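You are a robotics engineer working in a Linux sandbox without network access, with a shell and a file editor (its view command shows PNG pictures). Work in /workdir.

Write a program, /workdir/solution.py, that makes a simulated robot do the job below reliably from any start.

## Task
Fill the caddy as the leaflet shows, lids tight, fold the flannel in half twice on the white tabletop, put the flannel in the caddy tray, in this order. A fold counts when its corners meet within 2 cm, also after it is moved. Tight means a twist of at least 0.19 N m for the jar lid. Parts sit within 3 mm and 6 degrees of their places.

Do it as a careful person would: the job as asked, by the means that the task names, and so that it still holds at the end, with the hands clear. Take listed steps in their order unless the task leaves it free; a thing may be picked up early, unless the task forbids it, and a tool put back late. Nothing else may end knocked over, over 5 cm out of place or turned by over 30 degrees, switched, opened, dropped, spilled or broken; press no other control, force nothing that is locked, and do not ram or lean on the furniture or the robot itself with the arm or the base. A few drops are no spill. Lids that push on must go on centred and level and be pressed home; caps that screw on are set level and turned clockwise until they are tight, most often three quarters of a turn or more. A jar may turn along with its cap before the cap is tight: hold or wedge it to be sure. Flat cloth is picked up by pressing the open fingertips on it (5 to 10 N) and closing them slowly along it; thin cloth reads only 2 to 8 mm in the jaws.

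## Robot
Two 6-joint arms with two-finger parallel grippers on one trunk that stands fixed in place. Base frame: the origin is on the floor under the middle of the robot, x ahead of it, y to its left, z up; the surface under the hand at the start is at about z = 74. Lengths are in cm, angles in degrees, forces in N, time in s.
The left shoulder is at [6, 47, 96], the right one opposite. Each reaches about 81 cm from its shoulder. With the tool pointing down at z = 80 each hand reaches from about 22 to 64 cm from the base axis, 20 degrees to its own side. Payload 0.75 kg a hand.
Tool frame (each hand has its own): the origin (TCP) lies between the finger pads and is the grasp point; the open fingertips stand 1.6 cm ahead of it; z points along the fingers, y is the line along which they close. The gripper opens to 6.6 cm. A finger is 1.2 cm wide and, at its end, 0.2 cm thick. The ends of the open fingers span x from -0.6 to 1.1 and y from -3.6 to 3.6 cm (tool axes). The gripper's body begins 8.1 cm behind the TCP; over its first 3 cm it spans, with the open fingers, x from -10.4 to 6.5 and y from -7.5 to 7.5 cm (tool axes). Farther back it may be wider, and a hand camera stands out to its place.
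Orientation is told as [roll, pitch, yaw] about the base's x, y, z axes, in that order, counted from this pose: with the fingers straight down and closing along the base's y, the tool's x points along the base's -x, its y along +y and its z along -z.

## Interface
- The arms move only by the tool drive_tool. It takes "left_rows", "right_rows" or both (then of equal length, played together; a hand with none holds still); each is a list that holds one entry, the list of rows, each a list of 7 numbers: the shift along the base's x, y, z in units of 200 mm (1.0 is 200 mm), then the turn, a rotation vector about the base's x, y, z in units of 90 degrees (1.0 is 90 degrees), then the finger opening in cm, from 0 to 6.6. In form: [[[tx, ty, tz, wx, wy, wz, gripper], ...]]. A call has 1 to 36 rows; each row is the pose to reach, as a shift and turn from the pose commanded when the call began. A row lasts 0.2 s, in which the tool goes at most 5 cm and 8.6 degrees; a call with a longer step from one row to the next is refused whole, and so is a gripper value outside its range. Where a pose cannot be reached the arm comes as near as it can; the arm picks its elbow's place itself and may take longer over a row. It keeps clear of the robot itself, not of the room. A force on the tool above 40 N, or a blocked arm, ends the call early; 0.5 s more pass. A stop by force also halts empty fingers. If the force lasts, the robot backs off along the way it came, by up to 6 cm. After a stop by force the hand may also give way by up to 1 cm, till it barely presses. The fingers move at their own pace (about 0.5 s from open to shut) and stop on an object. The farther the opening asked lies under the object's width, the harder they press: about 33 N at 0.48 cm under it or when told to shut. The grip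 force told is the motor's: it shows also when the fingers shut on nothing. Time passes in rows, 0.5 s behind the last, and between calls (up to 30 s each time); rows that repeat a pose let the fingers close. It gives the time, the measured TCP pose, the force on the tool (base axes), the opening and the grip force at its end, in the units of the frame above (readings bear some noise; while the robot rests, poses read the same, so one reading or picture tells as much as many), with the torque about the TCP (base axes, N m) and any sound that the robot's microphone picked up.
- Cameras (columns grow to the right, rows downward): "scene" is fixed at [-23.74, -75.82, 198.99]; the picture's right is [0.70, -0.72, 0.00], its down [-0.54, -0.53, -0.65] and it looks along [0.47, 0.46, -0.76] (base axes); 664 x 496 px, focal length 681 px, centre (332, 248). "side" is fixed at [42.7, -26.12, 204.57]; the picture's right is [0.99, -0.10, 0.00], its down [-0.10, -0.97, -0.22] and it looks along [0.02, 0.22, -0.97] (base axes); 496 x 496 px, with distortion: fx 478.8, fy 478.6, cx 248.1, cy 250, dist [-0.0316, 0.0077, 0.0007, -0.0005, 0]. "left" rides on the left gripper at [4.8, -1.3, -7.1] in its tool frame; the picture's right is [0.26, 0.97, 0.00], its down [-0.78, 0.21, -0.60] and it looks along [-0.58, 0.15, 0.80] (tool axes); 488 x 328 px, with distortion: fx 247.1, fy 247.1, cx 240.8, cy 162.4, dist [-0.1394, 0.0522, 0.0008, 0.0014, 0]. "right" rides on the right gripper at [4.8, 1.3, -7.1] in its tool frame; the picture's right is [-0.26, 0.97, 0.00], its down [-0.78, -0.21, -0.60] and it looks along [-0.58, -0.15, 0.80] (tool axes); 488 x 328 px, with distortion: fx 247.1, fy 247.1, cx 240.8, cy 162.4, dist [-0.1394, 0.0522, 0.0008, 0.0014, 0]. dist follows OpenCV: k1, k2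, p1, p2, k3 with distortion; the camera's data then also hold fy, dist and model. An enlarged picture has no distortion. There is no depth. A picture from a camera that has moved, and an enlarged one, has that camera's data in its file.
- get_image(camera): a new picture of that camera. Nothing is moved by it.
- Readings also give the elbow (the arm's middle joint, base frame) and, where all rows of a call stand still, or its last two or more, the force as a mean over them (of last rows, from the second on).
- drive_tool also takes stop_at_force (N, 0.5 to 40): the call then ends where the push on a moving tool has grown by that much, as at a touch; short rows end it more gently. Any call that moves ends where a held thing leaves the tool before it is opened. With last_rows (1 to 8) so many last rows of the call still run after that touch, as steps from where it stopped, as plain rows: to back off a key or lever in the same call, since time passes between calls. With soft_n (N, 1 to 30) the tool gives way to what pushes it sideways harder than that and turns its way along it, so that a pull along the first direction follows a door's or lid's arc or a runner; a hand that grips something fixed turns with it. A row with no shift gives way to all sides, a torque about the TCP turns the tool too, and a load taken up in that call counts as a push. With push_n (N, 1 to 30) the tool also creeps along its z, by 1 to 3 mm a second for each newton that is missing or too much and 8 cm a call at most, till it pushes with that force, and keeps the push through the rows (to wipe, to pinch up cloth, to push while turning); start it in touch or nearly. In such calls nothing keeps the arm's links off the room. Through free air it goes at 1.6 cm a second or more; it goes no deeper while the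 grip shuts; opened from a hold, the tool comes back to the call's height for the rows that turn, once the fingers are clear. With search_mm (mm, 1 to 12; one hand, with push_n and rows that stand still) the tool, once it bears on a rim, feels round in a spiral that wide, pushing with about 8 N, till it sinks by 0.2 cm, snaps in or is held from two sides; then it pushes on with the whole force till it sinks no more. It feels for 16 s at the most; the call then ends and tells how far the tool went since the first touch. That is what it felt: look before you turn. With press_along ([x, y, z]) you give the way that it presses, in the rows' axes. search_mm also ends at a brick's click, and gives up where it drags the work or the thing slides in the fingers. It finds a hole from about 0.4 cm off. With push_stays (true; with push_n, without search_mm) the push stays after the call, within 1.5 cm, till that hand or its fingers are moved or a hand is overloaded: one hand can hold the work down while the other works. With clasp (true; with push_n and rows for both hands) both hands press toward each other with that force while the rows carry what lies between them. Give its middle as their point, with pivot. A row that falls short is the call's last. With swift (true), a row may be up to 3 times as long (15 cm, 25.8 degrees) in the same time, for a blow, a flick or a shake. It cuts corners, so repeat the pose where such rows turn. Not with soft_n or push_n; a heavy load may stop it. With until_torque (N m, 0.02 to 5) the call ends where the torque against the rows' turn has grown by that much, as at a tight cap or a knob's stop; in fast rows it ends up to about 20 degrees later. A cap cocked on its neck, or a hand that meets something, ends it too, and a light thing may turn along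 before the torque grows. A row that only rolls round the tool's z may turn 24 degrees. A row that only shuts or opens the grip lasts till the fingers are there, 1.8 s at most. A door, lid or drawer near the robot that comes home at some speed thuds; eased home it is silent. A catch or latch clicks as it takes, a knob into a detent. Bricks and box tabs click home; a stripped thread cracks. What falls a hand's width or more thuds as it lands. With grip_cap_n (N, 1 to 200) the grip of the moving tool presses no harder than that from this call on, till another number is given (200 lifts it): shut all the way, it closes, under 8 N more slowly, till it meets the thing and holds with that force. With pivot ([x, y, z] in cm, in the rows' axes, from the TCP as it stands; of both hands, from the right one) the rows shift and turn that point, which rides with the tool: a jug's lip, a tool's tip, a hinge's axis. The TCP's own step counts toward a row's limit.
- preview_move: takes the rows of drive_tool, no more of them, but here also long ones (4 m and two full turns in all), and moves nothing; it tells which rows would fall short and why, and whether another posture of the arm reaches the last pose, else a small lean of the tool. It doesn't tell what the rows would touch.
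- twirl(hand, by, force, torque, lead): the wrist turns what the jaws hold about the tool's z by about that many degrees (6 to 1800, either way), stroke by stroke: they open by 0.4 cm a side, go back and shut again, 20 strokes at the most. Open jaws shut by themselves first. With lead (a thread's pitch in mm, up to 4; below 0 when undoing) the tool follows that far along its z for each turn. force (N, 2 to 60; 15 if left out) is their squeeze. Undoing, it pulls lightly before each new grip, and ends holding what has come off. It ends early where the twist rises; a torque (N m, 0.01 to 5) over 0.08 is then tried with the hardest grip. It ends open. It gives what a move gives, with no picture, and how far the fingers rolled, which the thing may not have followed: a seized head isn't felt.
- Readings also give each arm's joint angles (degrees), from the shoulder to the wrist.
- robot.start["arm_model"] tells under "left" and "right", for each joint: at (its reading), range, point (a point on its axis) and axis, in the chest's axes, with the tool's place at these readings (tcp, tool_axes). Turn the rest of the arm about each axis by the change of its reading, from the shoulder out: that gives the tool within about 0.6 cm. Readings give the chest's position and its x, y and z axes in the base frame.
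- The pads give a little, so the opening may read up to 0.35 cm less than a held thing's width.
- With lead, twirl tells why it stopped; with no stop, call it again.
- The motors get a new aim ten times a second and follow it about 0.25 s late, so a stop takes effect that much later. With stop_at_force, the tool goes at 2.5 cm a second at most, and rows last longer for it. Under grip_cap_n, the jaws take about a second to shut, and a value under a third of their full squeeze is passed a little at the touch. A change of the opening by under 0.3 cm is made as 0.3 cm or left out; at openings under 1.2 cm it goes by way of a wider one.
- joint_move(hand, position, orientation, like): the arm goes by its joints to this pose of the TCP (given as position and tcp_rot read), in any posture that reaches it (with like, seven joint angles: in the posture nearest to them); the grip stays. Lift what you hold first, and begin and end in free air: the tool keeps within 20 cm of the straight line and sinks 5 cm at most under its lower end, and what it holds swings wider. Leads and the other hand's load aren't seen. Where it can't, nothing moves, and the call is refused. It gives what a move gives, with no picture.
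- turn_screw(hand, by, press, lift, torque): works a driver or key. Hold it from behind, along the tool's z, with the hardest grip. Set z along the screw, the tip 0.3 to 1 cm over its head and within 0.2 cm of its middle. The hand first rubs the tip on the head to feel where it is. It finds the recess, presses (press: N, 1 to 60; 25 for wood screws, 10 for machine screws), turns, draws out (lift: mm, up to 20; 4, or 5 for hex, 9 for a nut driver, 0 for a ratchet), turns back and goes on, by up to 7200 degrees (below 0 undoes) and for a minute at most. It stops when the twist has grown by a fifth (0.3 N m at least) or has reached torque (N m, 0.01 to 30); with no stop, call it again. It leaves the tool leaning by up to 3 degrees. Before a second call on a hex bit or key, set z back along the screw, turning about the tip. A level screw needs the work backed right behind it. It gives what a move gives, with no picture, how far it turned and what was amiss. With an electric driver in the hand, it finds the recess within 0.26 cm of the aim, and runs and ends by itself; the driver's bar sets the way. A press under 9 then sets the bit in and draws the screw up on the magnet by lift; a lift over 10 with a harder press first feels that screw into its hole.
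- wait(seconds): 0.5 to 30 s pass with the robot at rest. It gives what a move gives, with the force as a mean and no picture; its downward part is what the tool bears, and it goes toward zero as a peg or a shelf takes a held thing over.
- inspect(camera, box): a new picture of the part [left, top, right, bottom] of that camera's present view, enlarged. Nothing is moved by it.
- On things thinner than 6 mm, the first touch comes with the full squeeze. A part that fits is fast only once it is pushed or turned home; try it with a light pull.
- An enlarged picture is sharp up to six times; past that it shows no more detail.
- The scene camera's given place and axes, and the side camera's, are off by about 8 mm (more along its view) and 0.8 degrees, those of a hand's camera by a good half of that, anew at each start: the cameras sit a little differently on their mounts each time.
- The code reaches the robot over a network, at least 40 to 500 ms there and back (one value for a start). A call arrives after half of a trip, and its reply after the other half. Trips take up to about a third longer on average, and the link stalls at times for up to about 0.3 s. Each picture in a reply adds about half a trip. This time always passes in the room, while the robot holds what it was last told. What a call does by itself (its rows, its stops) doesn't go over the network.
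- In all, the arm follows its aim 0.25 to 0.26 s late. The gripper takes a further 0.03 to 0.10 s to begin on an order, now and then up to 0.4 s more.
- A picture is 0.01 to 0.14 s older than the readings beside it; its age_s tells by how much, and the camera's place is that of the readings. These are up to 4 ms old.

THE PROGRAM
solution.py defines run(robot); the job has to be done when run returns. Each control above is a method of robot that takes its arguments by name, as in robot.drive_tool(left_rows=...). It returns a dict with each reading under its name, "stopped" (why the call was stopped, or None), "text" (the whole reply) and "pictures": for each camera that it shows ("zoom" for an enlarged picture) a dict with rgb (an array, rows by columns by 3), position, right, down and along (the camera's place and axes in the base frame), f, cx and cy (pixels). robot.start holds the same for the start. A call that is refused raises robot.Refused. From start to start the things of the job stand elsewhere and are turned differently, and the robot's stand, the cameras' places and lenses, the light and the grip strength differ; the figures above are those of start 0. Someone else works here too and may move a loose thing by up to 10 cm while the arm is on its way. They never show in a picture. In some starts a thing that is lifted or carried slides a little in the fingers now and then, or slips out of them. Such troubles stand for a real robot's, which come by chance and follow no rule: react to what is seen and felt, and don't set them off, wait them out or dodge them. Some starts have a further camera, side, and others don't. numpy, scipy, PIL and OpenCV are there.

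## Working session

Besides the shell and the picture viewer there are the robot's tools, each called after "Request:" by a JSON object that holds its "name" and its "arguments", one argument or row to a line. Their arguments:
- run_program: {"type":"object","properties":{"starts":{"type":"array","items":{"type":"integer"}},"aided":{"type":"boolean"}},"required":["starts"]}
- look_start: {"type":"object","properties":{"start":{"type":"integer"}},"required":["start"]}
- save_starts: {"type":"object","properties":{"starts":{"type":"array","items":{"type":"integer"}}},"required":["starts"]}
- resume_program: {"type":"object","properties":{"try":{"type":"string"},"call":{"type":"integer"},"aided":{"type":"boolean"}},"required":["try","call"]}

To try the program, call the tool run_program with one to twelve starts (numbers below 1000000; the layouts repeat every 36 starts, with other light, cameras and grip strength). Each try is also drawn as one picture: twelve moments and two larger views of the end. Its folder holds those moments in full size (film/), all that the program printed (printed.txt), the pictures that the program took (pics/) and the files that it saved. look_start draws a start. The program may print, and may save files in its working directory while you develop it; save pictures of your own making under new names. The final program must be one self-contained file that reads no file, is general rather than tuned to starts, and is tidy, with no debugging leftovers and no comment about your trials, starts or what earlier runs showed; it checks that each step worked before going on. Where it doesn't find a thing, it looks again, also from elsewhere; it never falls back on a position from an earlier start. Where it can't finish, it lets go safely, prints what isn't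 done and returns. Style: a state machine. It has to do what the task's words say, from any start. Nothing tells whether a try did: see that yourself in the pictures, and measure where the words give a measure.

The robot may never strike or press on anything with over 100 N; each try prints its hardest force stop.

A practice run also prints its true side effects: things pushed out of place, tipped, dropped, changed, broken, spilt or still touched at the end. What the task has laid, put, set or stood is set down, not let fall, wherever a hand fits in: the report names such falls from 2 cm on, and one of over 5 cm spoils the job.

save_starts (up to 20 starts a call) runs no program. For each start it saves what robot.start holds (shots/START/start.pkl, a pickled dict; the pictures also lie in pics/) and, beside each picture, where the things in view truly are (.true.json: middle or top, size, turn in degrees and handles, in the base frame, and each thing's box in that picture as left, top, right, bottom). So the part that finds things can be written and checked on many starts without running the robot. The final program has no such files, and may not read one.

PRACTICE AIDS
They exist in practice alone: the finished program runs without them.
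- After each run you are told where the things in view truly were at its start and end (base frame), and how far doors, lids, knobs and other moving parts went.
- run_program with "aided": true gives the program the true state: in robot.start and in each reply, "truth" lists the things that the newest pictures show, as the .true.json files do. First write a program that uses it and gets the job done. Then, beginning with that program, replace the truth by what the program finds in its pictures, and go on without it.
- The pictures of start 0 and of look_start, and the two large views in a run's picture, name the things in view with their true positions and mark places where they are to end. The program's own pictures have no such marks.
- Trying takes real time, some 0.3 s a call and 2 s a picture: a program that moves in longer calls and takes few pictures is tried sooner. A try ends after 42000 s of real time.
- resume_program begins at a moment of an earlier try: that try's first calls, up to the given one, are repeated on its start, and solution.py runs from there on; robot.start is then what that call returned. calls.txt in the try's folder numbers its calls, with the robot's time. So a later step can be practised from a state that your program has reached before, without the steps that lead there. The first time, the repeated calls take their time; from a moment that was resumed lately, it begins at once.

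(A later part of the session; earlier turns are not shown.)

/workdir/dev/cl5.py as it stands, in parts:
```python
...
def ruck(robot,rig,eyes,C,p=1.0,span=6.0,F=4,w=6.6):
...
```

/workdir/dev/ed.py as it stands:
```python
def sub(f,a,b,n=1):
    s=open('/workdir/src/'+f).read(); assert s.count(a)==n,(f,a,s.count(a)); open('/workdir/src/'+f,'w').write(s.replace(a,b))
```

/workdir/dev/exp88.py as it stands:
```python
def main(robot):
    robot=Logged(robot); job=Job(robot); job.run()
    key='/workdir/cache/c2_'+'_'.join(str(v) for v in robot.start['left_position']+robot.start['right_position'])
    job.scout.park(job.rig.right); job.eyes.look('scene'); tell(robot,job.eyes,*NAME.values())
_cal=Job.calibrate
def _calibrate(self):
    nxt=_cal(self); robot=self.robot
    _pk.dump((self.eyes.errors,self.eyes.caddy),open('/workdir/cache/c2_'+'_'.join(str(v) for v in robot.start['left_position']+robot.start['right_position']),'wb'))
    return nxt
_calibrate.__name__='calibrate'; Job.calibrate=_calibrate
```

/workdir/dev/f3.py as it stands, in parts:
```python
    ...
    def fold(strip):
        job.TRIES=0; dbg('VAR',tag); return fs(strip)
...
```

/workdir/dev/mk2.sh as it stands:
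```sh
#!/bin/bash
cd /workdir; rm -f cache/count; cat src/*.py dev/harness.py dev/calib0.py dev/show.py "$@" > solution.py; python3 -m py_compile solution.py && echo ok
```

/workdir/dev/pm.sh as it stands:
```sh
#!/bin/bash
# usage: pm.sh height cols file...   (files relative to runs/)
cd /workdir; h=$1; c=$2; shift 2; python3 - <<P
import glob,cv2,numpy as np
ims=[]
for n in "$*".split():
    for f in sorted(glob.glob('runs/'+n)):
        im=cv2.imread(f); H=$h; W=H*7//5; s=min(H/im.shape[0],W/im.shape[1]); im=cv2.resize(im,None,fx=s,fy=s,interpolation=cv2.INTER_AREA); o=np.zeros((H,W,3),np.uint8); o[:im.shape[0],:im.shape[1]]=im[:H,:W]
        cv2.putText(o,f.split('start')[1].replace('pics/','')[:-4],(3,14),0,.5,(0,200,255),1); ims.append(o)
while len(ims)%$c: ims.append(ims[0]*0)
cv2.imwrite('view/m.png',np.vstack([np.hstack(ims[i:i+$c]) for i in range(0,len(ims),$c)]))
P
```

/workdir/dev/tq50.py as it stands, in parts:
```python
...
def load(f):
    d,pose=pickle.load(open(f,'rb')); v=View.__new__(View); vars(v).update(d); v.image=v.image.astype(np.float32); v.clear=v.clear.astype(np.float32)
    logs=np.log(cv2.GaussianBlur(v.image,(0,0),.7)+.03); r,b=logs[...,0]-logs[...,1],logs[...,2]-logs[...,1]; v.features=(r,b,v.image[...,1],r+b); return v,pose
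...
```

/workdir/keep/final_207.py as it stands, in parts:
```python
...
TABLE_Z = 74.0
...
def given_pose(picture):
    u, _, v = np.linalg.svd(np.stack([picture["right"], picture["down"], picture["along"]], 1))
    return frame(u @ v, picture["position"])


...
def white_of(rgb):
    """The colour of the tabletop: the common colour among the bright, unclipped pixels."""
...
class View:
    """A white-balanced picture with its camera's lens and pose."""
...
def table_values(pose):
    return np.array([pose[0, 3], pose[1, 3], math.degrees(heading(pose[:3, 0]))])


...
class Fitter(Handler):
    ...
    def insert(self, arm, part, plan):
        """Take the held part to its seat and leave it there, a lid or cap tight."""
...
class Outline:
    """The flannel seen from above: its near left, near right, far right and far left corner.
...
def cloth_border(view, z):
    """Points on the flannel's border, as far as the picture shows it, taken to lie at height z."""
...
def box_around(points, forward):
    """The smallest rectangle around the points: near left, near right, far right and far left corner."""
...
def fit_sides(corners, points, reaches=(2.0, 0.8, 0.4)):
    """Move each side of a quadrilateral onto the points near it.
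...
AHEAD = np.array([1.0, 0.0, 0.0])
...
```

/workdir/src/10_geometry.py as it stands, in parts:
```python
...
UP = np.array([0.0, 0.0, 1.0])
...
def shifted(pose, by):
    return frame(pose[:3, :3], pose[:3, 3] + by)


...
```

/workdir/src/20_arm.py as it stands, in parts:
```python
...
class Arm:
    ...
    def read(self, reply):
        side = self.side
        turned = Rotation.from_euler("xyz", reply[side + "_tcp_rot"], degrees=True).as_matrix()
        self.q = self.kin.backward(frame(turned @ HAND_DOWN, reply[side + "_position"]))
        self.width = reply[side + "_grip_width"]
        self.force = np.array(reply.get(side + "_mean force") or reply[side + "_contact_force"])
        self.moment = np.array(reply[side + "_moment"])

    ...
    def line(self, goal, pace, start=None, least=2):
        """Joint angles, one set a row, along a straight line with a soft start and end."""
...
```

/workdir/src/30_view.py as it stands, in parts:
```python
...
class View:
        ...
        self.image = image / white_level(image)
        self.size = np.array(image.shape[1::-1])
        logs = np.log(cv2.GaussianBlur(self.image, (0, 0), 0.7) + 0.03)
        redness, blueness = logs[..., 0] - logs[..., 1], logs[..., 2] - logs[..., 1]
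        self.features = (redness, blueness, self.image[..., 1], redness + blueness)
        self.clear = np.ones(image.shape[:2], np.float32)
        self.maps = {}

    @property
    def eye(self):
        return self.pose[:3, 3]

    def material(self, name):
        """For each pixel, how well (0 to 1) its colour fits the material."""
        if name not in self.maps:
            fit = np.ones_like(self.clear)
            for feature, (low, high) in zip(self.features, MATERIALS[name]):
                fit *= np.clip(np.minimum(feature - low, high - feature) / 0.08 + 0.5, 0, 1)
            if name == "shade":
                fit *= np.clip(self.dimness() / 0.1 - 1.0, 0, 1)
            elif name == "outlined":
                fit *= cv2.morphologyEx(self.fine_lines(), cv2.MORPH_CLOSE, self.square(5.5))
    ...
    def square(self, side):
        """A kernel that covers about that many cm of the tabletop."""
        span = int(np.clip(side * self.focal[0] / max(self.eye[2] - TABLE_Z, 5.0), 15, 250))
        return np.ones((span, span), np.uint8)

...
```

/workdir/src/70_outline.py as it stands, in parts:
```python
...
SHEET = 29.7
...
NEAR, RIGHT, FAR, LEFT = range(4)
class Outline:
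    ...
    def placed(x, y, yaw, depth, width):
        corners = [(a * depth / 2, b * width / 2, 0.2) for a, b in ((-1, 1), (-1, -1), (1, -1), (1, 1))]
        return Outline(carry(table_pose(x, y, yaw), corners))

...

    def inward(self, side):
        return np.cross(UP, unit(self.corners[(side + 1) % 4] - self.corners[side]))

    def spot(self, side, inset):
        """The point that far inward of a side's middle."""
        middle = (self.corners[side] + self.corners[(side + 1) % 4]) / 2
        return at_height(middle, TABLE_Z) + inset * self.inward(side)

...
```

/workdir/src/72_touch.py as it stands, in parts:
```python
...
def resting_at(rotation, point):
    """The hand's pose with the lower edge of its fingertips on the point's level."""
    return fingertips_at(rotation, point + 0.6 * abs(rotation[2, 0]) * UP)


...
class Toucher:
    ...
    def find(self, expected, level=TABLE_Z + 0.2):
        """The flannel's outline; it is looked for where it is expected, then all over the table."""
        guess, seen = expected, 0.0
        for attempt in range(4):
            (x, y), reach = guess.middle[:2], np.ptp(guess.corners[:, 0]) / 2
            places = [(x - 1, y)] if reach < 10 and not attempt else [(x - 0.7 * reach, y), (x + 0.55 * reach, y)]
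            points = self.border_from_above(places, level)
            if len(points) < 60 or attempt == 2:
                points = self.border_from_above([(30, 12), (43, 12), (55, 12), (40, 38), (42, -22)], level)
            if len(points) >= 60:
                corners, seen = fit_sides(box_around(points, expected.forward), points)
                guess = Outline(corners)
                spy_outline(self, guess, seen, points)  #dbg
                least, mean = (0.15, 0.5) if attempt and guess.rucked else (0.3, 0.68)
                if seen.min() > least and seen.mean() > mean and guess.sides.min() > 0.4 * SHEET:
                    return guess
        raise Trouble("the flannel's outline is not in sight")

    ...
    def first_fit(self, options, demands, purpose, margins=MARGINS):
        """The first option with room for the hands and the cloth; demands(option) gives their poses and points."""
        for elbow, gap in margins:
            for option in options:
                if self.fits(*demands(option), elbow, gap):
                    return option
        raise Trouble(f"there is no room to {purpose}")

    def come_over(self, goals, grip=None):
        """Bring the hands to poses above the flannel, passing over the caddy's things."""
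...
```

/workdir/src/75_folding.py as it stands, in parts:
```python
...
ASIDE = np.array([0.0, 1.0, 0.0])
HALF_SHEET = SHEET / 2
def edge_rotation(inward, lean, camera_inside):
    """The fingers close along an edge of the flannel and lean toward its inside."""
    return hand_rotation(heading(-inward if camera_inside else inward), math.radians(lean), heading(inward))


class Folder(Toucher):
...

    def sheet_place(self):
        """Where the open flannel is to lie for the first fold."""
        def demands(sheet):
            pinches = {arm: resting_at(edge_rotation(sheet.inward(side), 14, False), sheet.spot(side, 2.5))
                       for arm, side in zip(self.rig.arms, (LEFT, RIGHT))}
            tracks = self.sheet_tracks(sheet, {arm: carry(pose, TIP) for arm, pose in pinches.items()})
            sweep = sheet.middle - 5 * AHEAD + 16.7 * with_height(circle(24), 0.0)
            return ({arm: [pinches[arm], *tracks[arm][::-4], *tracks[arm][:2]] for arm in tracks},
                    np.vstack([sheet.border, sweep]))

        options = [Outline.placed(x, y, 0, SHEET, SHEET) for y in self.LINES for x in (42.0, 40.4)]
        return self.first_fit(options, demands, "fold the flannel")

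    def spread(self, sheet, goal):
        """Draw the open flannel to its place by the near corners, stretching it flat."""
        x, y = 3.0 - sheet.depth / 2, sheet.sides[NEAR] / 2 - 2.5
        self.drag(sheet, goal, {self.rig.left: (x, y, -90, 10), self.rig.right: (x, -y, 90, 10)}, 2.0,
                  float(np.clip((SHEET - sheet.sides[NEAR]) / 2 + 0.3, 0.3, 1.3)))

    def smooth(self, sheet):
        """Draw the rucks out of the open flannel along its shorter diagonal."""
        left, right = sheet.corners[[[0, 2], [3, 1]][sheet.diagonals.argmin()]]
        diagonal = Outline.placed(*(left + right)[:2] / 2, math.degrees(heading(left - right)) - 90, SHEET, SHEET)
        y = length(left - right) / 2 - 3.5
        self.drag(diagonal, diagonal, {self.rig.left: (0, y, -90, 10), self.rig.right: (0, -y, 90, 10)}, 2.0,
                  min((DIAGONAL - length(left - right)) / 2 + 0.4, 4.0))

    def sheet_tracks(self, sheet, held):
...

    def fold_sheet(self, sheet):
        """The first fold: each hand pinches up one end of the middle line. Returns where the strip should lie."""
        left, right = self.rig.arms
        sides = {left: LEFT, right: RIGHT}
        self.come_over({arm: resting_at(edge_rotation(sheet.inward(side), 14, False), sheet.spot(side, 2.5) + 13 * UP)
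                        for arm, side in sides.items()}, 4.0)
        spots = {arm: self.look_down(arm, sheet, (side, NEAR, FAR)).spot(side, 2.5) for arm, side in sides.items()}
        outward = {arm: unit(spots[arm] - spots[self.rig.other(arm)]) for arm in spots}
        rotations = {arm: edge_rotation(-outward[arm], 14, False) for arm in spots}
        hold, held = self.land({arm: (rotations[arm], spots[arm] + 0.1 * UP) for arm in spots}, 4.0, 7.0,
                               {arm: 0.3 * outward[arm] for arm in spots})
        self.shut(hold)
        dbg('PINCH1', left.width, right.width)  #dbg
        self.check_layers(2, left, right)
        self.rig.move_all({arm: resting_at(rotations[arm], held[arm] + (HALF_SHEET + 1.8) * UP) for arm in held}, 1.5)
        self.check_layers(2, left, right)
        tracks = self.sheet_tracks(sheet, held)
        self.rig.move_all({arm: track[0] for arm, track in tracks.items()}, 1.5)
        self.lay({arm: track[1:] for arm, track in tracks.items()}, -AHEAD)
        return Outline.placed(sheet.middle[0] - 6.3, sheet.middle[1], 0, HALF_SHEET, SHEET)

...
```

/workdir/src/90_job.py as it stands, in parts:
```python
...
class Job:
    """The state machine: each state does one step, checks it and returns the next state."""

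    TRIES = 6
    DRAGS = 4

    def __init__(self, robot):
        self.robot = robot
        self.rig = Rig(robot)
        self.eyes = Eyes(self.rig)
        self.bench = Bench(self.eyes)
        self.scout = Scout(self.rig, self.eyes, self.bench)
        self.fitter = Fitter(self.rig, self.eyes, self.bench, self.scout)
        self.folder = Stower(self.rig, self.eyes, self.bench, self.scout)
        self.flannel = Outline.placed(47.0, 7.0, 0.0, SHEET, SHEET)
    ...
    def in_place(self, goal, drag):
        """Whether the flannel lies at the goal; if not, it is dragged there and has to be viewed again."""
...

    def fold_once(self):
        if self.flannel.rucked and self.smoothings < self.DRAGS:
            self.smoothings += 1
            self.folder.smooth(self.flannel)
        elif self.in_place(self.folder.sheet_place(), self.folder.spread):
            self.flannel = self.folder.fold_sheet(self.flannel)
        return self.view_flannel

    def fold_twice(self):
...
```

View /workdir/view/m.png

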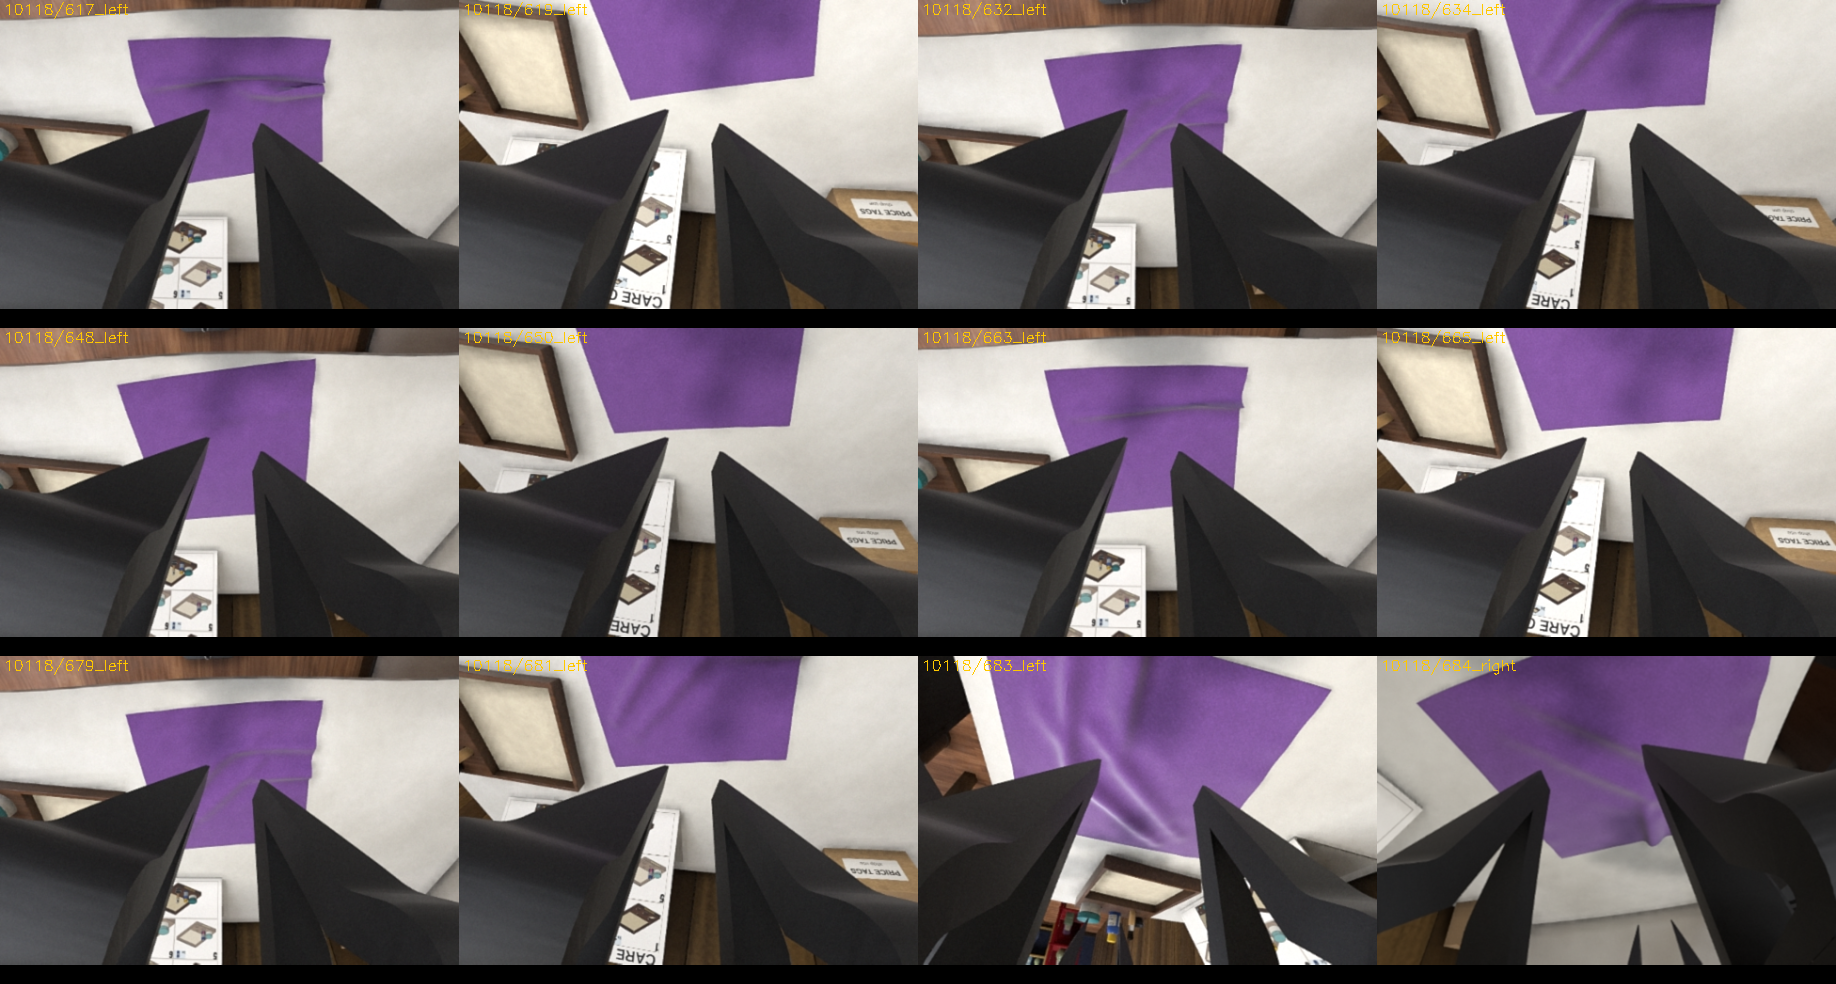

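```bash
cd /workdir; cat > dev/tq61.py <<'Q'
import sys,json,glob,numpy as np,cv2
sys.path.insert(0,'/workdir/keep')
from final_207 import *
np.set_printoptions(suppress=True,precision=1,linewidth=200)
def view(f):
    p=json.load(open(f+'.json')); p['rgb']=cv2.imread(f+'.png')[:,:,::-1]
    v=View(p,given_pose(p),white_of(p['rgb'])); dark=(v.image.max(2)<0.36).astype(np.uint8)
    v.clear[cv2.dilate(cv2.morphologyEx(dark,cv2.MORPH_OPEN,np.ones((3,3),np.uint8)),np.ones((7,7),np.uint8))>0]=0
    return v
R='runs/207_start10118/pics/'
for a in (581,585,601,617,632,648,663,679):
    pts=np.vstack([cloth_border(view(R+'%d_left'%k),TABLE_Z+0.1) for k in (a,a+2)])
    c,seen=fit_sides(box_around(pts,AHEAD),pts); o=Outline(c)
    print(a,table_values(o.pose),o.sides,o.diagonals,c[:,:2].ravel(),seen)
Q
python3 dev/tq61.py; dev/pm.sh 328 4 207_start10118/pics/{581,583,585,587,601,603}_left.png; grep -n "def cached_calibration" -A14 dev/*.py; grep get_image runs/207_start10118/calls.txt | tail -36 | awk '{printf "%s(%s) ",$1,$2}'; cat src/50_bench.py | sed -n 1,75p
```

```text
581 [42.4 14.  -1.6] [29.3 26.2 30.8 23.5] [39.3 38.5] [30.7 28.9 29.2 -0.3 55.3 -1.7 54.2 29. ] [0.  0.6 0.7 0.4]
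585 [40.9 13.6 -2.3] [28.4 31.1 30.5 30.8] [42.1 43.3] [26.5 28.4 24.4  0.1 55.3 -2.2 57.3 28.2] [0.9 0.6 0.7 0.8]
601 [41.  12.9 -4.5] [31.3 32.1 34.3 32.8] [45.5 46.8] [26.3 29.7 23.3 -1.4 55.2 -5.4 59.1 28.6] [1.  0.5 0.5 0.6]
617 [42.2  7.8 12.4] [31.2 32.4 31.1 24.8] [39.2 44.8] [ 28.9  20.3  27.6 -10.9  59.3  -4.4  53.   26.1] [0.4 0.4 0.6 0.7]
632 [43.4  7.9  5. ] [30.5 32.9 31.  28.2] [43.1 43.5] [28.1 21.9 28.2 -8.7 60.9 -6.  56.2 24.6] [1.  0.6 0.6 0.8]
648 [43.2  7.6  2.6] [32.  32.4 34.2 32.8] [46.1 46.8] [26.4 22.9 27.5 -9.1 59.9 -8.7 59.1 25.4] [1.  0.4 0.5 0.6]
663 [43.2  7.3  8.5] [31.2 32.9 31.1 26.4] [40.4 45.2] [ 29.6  20.6  27.5 -10.5  60.1  -6.   55.7  24.9] [1.  0.5 0.6 0.8]
679 [43.7  7.4  4.7] [30.8 32.9 31.1 28.5] [43.  44.1] [28.6 21.6 28.2 -9.3 60.9 -6.8 57.  24.1] [1.  0.6 0.6 0.9]
dev/calib0.py:1:def cached_calibration(robot,rig,eyes,scout):
dev/calib0.py-2-    key='/workdir/cache/c2_'+'_'.join(str(v) for v in robot.start['left_position']+robot.start['right_position'])
dev/calib0.py-3-    if _os.path.exists(key):
dev/calib0.py-4-        eyes.errors,eyes.caddy=_pk.load(open(key,'rb'))
dev/calib0.py-5-        for arm,errors in zip(rig.arms,eyes.errors.reshape(2,12)): arm.zero,arm.mount=np.radians(errors[:6]),arm.given_mount@nudge(errors[6:])
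dev/calib0.py-6-    else:
dev/calib0.py-7-        for k in range(3):
dev/calib0.py-8-            try: scout.calibrate(); break
dev/calib0.py-9-            except Trouble as e: dbg('TROUBLE',e)
dev/calib0.py-10-        _pk.dump((eyes.errors,eyes.caddy),open(key,'wb'))
dev/calib0.py-11-def counter():
dev/calib0.py-12-    f='/workdir/cache/count'; import fcntl
dev/calib0.py-13-    with open(f,'a+') as h:
dev/calib0.py-14-        fcntl.flock(h,fcntl.LOCK_EX); h.seek(0); n=len(h.read()); h.write('x')
dev/calib0.py-15-    return n
496(832.5) 507(847.8) 509(856.0) 511(858.3) 526(879.4) 528(882.4) 530(884.3) 532(886.7) 534(888.6) 547(920.9) 549(923.0) 562(957.3) 564(959.2) 577(986.0) 579(988.0) 592(1019.9) 594(1021.8) 607(1052.6) 609(1054.5) 622(1080.8) 624(1082.8) 626(1088.0) 627(1088.2) 644(1132.5) 657(1164.9) 659(1166.8) 661(1171.9) 684(1225.0) 689(1237.6) 692(1243.6) 699(1266.4) 701(1268.9) 703(1275.1) 719(1315.9) 727(1345.7) 729(1347.5) # ---------------------------------------------------------------- what stands where

# Where each part's foot belongs, in the caddy's frame.
SEATS = {part: np.array([*HOLES[hole][:2], HOLE_FLOOR + rise]) for part, hole, rise in (
    (JAR, "jar", 0.0), (SIEVE, "jar", 0.4), (LID, "jar", 4.5), (BOTTLE, "bottle", 0.0),
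    (CAP, "bottle", 7.7), (LOUPE, "loupe", 0.0), (BRUSH, "brush", 0.0))}
CADDY_RIM = with_height(rectangle(CADDY_HALF, 30)[0], CADDY_TOP)

# The gripper's rail, bracket, camera and wrist as boxes (tool axes): least and most x, half width, back and front z.
HAND_BOXES = ((-3.5, 3.5, 7.5, -12.0, -8.1), (-10.4, 0.0, 3.5, -14.0, -8.1), (2.5, 6.8, 3.7, -11.0, -6.0),
              (-4.0, 4.0, 4.0, -24.0, -8.1))
HAND_CORNERS = np.array([(x, side * y, z) for x, y, z in (
    (-10.4, 4, -8.1), (-10.4, 3, -14), (6.8, 4, -6), (-3, 7.5, -8.1), (3, 7.5, -8.1), (0, 4, 1.6)) for side in (-1, 1)])


def box_points(boxes, count):
    return np.array([point for low, high, half, back, front in boxes for point in itertools.product(
        np.linspace(low, high, count), np.linspace(-half, half, count + 1), np.linspace(back, front, count))])


HAND_SKIN = box_points(HAND_BOXES, 4)

# What the robot keeps off its own platform and waist joints: rail, bracket, camera, open fingers and wrist.
GUARDED = box_points(((-1.1, 1.1, 6.7, -12.2, -7.6), (-10.4, 0.0, 3.5, -13.0, -9.3), (2.5, 4.8, 1.0, -11.0, -7.4),
                      (-1.1, 1.5, 4.8, -8.0, -1.8), (-3.0, 3.0, 3.0, -24.0, -9.0)), 6)
PLATFORM_EDGE, PLATFORM_TOP, WAIST_RADIUS = 19.4, 84.6, 10.0


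def hand_gap(points, width):
    """How far the hand, open that wide, stays from points given in its own frame."""
    x, y, z = points[:, 0], np.abs(points[:, 1]), points[:, 2]
    low, high, thick = (np.interp(-z, -FINGER[:, 0], FINGER[:, k]) for k in (1, 2, 3))
    boxes = ((low, high, width / 2 + thick, -8.1, FINGER[0, 0]), *HAND_BOXES)
    return min(np.max([a - x, x - b, y - half, back - z, z - front], axis=0).min(initial=9.0)
               for a, b, half, back, front in boxes)


class Bench:
    """The parts' places, and a map of where the tabletop is bare or covered by the flannel.

    The part that is astray, after a step went wrong, may also lie on its side or in the tray.
    """

    STEP = 0.4

    def __init__(self, eyes):
        self.eyes = eyes
        self.loose = {}
        self.seated = []
        self.astray = None
        self.grid = table_grid(self.STEP)
        self.bare = np.zeros(self.grid.shape[:2], bool)
        self.cloth = np.zeros(self.grid.shape[:2], bool)
        self.sharpness = np.zeros(self.grid.shape[:2])
        self.far = np.array([58.0, 63.0])

    def seat(self, part):
        return carry(self.eyes.caddy, SEATS[part])

    def standing(self, but=()):
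        """Each known part with the place of its foot."""
        places = {**self.loose, **{part: self.seat(part) for part in self.seated}}
        return {part: place for part, place in places.items() if part not in but}

    def hide_parts(self, view, but=()):
        for part, place in self.standing(but).items():
            view.hide(part.outline + place)

    def caddy_rim(self):
        return carry(self.eyes.caddy, CADDY_RIM)

    def obstacles(self, but=(), caddy=True):
        return np.vstack([self.caddy_rim() if caddy else np.zeros((0, 3))]
                         + [part.skin + place for part, place in self.standing(but).items()])
```

View /workdir/view/m.png

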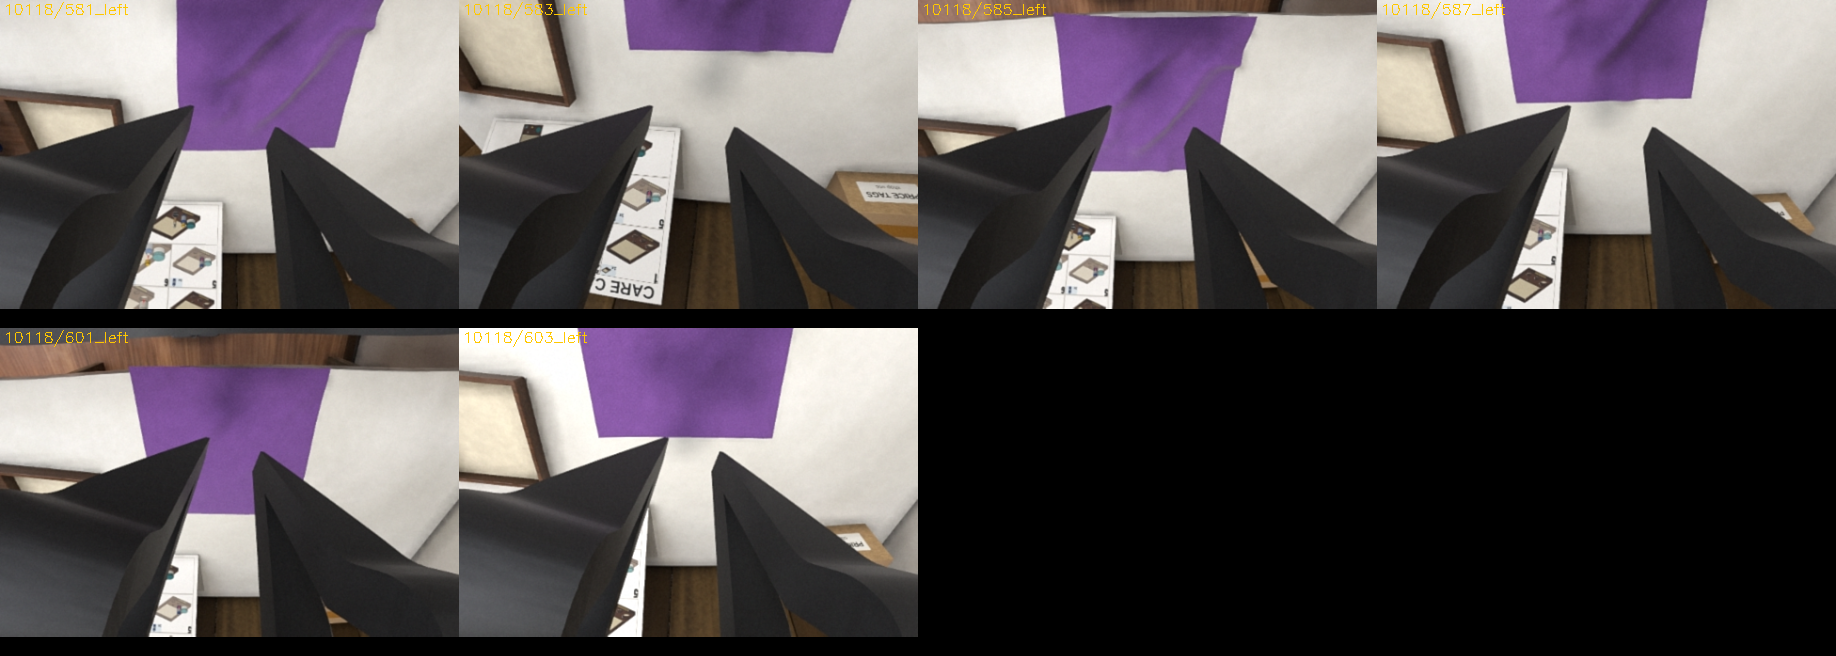

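```bash
cd /workdir; cat dev/ed.py; grep -n "rucked" src/*.py; cat > dev/e208.py <<'Q'
from ed import sub
sub('75_folding','''    def sheet_place(self):
        """Where the open flannel is to lie for the first fold."""
        def demands(sheet):
            pinches = {arm: resting_at(edge_rotation(sheet.inward(side), 14, False), sheet.spot(side, 2.5))
                       for arm, side in zip(self.rig.arms, (LEFT, RIGHT))}
''','''    def pinches(self, sheet):
        """The hands' poses on the two ends of the open flannel's middle line."""
        return {arm: resting_at(edge_rotation(sheet.inward(side), 14, False), sheet.spot(side, 2.5))
                for arm, side in zip(self.rig.arms, (LEFT, RIGHT))}

    def sheet_place(self):
        """The open flannel as it would lie with room for the whole first fold."""
        def demands(sheet):
            pinches = self.pinches(sheet)
''')
sub('75_folding','''    def spread(self, sheet, goal):
''','''    def pinching_place(self, sheet, goal):
        """Where the open flannel is to be pinched up: at the goal, unless it would have to be pushed there and ruck."""
        def demands(option):
            return {arm: [pose] for arm, pose in self.pinches(option).items()}, option.border

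        push = (goal.corners - sheet.corners)[:2, 0].max()
        if push < 0:
            return goal
        options = [Outline(goal.corners - push * AHEAD + aside * ASIDE) for aside in range(5)]
        return self.first_fit([sheet, *options, goal], demands, "pinch up the flannel", self.MARGINS[1:])

    def spread(self, sheet, goal):
''')
sub('75_folding','''    def fold_sheet(self, sheet):
        """The first fold: each hand pinches up one end of the middle line. Returns where the strip should lie."""
        left, right = self.rig.arms
        sides = {left: LEFT, right: RIGHT}
        self.come_over({arm: resting_at(edge_rotation(sheet.inward(side), 14, False), sheet.spot(side, 2.5) + 13 * UP)
                        for arm, side in sides.items()}, 4.0)
''','''    def fold_sheet(self, sheet, goal):
        """The first fold: the flannel is pinched up by its middle line and laid down at the goal.

        Returns where the strip should lie.
        """
        left, right = self.rig.arms
        sides = {left: LEFT, right: RIGHT}
        self.come_over({arm: shifted(pose, 13 * UP) for arm, pose in self.pinches(sheet).items()}, 4.0)
''')
sub('75_folding','''        tracks = self.sheet_tracks(sheet, held)
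''','''        tracks = self.sheet_tracks(goal, held)
''')
sub('75_folding','''Outline.placed(sheet.middle[0] - 6.3, sheet.middle[1], 0, HALF_SHEET, SHEET)''','''Outline.placed(goal.middle[0] - 6.3, goal.middle[1], 0, HALF_SHEET, SHEET)''')
sub('70_outline','''    @property
    def rucked(self):
        """Whether the flannel lies open, but far from square."""
        return self.folds == 0 and (self.sides.min() < SHEET - 3.0 or np.ptp(self.diagonals) > 2.0)

''','')
sub('70_outline','''    def inward(self, side):
''','''    def rucked(self, by=3.0):
        """Whether the flannel lies open, but out of square or with a side that much too short."""
        return self.folds == 0 and (self.sides.min() < SHEET - by or np.ptp(self.diagonals) > 2.0)

    def inward(self, side):
''')
sub('72_touch','guess.rucked else','guess.rucked() else')
sub('90_job','''    def fold_once(self):
        if self.flannel.rucked and self.smoothings < self.DRAGS:
            self.smoothings += 1
            self.folder.smooth(self.flannel)
        elif self.in_place(self.folder.sheet_place(), self.folder.spread):
            self.flannel = self.folder.fold_sheet(self.flannel)
        return self.view_flannel
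''','''    def flat(self, within):
        """Whether the open flannel lies as flat as that, or as it will go; if not, it is smoothed."""
        if not self.flannel.rucked(within) or self.smoothings == self.SMOOTHINGS:
            return True
        self.smoothings += 1
        self.folder.smooth(self.flannel)
        return False

    def fold_once(self):
        goal = self.folder.sheet_place()
        if (self.flat(3.0) and self.in_place(self.folder.pinching_place(self.flannel, goal), self.folder.spread)
                and self.flat(1.3)):
            self.flannel = self.folder.fold_sheet(self.flannel, goal)
        return self.view_flannel
''')
sub('90_job','''    DRAGS = 4
''','''    DRAGS = 4
    SMOOTHINGS = 6
''')
Q
cat > dev/tq62.py <<'Q'
import glob,re,math
for d in sorted(glob.glob('runs/1[6-9]*_*')+glob.glob('runs/20*_*')):
    try: L=open(d+'/debug.txt').read().split('\n')
    except: continue
    out=[]
    for l in L:
        w=l.replace('[',' ').replace(']',' ').split()
        if l.startswith('SEEN'):
            if w[2]!='0': break
            if min(map(float,w[10:14]))>=0.3: out.append('(%s %s %s|%.1f)'%(*w[3:6],min(map(float,w[6:10]))))
        if l.startswith('DRAG') and out: out.append('->%.0f %.0f'%(float(w[4]),float(w[5])))
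    if out: print(d[5:].replace('start',''),*out)
Q
python3 dev/tq62.py
```

```text
def sub(f,a,b,n=1):
    s=open('/workdir/src/'+f).read(); assert s.count(a)==n,(f,a,s.count(a)); open('/workdir/src/'+f,'w').write(s.replace(a,b))
src/70_outline.py:33:    def rucked(self):
src/72_touch.py:65:                least, mean = (0.15, 0.5) if attempt and guess.rucked else (0.3, 0.68)
src/90_job.py:143:        if self.flannel.rucked and self.smoothings < self.DRAGS:
161_10021 (50.7 4.6 4.2|28.2) ->40 1 (40. 1.1 2.|29.4)
161_10022 (41.4 11.8 4.8|27.8) ->40 14 (40.7 13.6 1.6|29.4)
161_10023 (48.3 4.4 6.|28.0) ->40 1 (40.4 1.2 0.6|29.6)
161_10024 (49. 4.6 5.3|28.0) ->42 1 (41.9 1.3 1.3|29.5)
161_10025 (50.2 3.5 6.4|28.0) ->42 1 (41.8 1.2 1.4|29.4)
161_10026 (50.1 4.3 5.7|28.0) ->42 1 (42. 1.4 1.2|29.5)
161_10027 (47.4 7.2 9.6|27.9) ->42 5 (42.2 5.7 1.8|29.6)
161_10029 (47.8 4.3 5.5|27.8) ->42 3 (42.1 3.1 1.|29.1)
161_10030 (45.4 9.8 6.9|28.0) ->40 4 (40.4 4.5 0.9|29.5)
161_10031 (47.8 4.5 5.4|27.8) ->42 6 (42. 5.9 0.8|29.3)
161_10032 (42.9 10.2 6.|27.8) ->42 14 (42.1 13.7 0.9|29.0)
162_10034 (50.6 4.1 4.6|28.0) ->42 2 (42.1 2. 0.6|29.5)
162_10035 (43.7 4.5 5.6|28.0) ->42 6 (42.1 6.1 2.4|29.4)
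162_10036 (47.3 4.3 6.|28.1) ->42 7 (42.1 6.8 1.|29.7)
162_10037 (48.8 5.4 6.3|27.7) ->42 6 (42.1 6.2 0.6|29.3)
162_10038 (49.5 5. 6.2|28.2) ->42 7 (41.9 7.2 0.6|29.8)
162_10041 (47.6 6.2 5.|28.1) ->40 1 (40.4 1.3 1.1|29.5)
162_10042 (47.7 6.4 5.3|28.1) ->42 7 (42.1 7.1 1.|29.5)
162_10043 (48.5 4.7 6.1|28.0) ->42 9 (42.2 9.2 0.9|29.6)
162_10044 (48.3 4.1 5.4|27.9) ->40 1 (40.4 1.2 1.|29.4)
172_10047 (50.1 5.7 2.1|28.3) ->40 5 (40.4 5.1 0.9|29.7)
172_10048 (47.9 4.8 5.5|27.9) ->42 5 (42. 5.3 1.2|29.2)
172_10049 (43.4 9.6 5.6|27.9) ->42 11 (42.1 10.9 1.9|29.5)
172_10050 (49.8 5.9 4.4|28.1) ->42 8 (41.9 8. 0.5|29.6)
172_10051 (50.6 6.1 3.5|27.9) ->42 5 (42. 5.1 0.5|29.4)
172_10052 (47.9 4.4 5.6|27.9) ->42 4 (42. 4.2 1.4|29.4)
172_10054 (48.2 5.1 5.7|27.7) ->42 4 (42.1 4.3 0.8|29.3)
172_10055 (48.2 5. 5.8|27.7) ->42 1 (42.3 1.4 1.6|29.3)
172_10056 (48.2 4.7 5.5|27.8) ->42 5 (41.9 5.1 1.2|29.4)
173_10057 (50.7 4.5 4.1|28.1) ->40 1 (40.2 0.7 0.8|29.6)
173_10059 (48.1 4.6 6.1|28.2) ->40 1 (40.3 1.3 0.3|29.5)
173_10060 (49. 4.4 5.5|28.2) ->42 1 (41.9 1.2 0.4|29.6)
173_10062 (50. 4.4 5.6|28.0) ->42 1 (41.9 1.3 1.4|29.5)
173_10064 (44.5 8.1 2.7|27.9) ->42 1 (42. 1.9 1.8|29.4)
173_10065 (47.7 4.5 5.2|27.7) ->42 3 (42.1 3. 1.|29.1)
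173_10066 (45.3 9.9 7.|28.0) ->40 4 (40.4 4.4 0.5|29.5)
173_10067 (47.7 4.4 5.3|27.9) ->42 7 (42.1 6.7 -0.|29.3)
173_10068 (43. 10.2 6.|27.9) ->40 14 (40.5 13.7 1.4|29.3)
175_10069 (43. 4.2 5.9|28.0) ->42 1 (41.8 1.5 1.7|29.3)
175_10070 (50.4 4.2 4.7|27.9) ->42 2 (42.2 2.2 1.7|29.5)
175_10071 (43.9 4.5 5.4|28.0) ->42 6 (42.1 6.1 2.|29.5)
175_10072 (47.1 4.3 6.8|28.8) ->42 7 (42.2 6.8 0.5|29.6)
175_10073 (48.8 5.4 6.3|27.9) ->42 6 (42.2 6.3 1.|29.2)
175_10074 (49.1 4.8 5.4|28.1) ->42 6 (42.1 6.4 1.|29.6)
175_10075 (48. 4.4 5.9|28.1) ->42 4 (41.9 4.1 1.5|29.7)
175_10077 (47.6 6.6 5.2|28.3) ->40 1 (40.5 1.4 1.3|29.5)
175_10078 (47.6 6.4 5.2|27.9) ->42 7 (42.2 7.1 1.5|29.5)
175_10079 (48.5 4.8 5.8|28.1) ->42 9 (42.2 9.3 1.7|29.4)
175_10080 (48.3 4.1 5.5|28.0) ->40 1 (40.4 1.2 0.9|29.5)
187_10046 (42.8 8.9 3.9|24.2) (41.8 9.1 3.|22.7) (42. 8.9 3.4|22.7)
188_10081 (48. 4.1 4.9|27.8) ->40 3 (40.5 2.9 0.5|29.4)
188_10082 (43.3 8.8 5.9|25.0) (43.3 8.8 5.2|24.9) ->42 6 (42.6 7. 2.8|22.9)
188_10083 (50.4 5.6 2.3|28.3) ->40 5 (40.2 5.2 0.6|29.6)
188_10084 (47.9 5. 5.6|27.9) ->42 5 (42. 5.1 0.4|29.3)
188_10085 (43.4 9.6 5.5|28.0) ->42 11 (42. 10.8 0.5|29.5)
188_10086 (49.6 6. 4.2|28.0) ->42 8 (42. 7.9 0.4|29.5)
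188_10087 (50.3 6. 3.4|27.9) ->42 4 (42. 4.2 1.3|29.3)
188_10088 (47.9 4.3 5.|27.9) ->42 4 (42.1 4.3 1.2|29.4)
188_10089 (49.3 4.9 5.7|28.2) ->42 2 (41.8 2.3 1.6|29.6)
188_10090 (48.3 5. 6.|27.6) ->42 4 (42. 3.7 -0.1|29.1)
188_10091 (48.3 5.2 6.1|27.8) ->42 1 (41.8 1.4 2.1|29.3)
188_10092 (48.2 4.6 5.5|27.8) ->42 5 (42. 5. 0.6|29.4)
193_10046 (43.3 8.7 6.|24.8) ->45 7 (43.6 8.3 5.2|26.6) ->43 9 (42.7 8.3 6.3|28.7) ->40 5 (40.6 5.7 0.2|29.3)
198_10035 (43.8 4.5 5.6|28.0) ->42 6 (42. 6. 1.5|29.4)
198_10039 (48. 4.4 5.8|28.0) ->42 4 (41.9 4.2 1.1|29.6)
198_10053 (49.2 4.9 5.7|28.1) ->42 2 (42.1 2.3 0.9|29.5)
198_10058 (41.4 11.8 4.6|27.8) ->40 14 (40.5 13.9 1.2|29.0)
198_10061 (50.2 3.6 6.5|28.0) ->42 1 (42.1 1.2 1.3|29.4)
198_10076 (48.8 4.4 5.2|28.0) ->42 4 (42.1 4.1 1.1|29.6)
198_10082 (42.1 10.1 2.6|26.4) ->41 11 (41.7 9.8 5.2|26.1) ->43 9 (42. 10.3 -0.6|27.6) ->41 10 (41.4 10.3 2.7|29.5) ->42 6 (41.2 7. 4.3|27.4) ->42 6 (41.3 6.8 4.5|26.2) ->42 7 (41.7 7. 0.6|28.6)
198_10101 (47.6 4.1 5.2|27.7) ->42 3 (42.2 3. 1.9|28.8)
198_10102 (45.4 9.7 6.9|27.9) ->40 4 (40.5 4.3 0.6|29.6)
198_3603 (49.8 5.6 1.6|28.1) ->40 5 (40.6 5.2 1.4|29.5)
```

Request:
{"name": "save_starts", "arguments": {
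  "starts": [10118]
}}

```text
shots/10118: start.pkl, pics/000_scene.true.json, pics/000_right.true.json, pics/000_left.true.json, pics/000_side.true.json
```

```bash
cd /workdir/dev; sed -i -E "s/^sub\('([0-9]+_[a-z]+)'/sub('\1.py'/; s/if push < 0:/if push < 0.5:/" e208.py; python3 e208.py; cd ..; awk 'length>120{print FILENAME": "FNR}' src/*.py; dev/mk2.sh dev/exp88.py
```

```text
src/60_handling.py: 150
src/60_handling.py: 213
src/60_handling.py: 291
src/62_fitting.py: 99
ok
```

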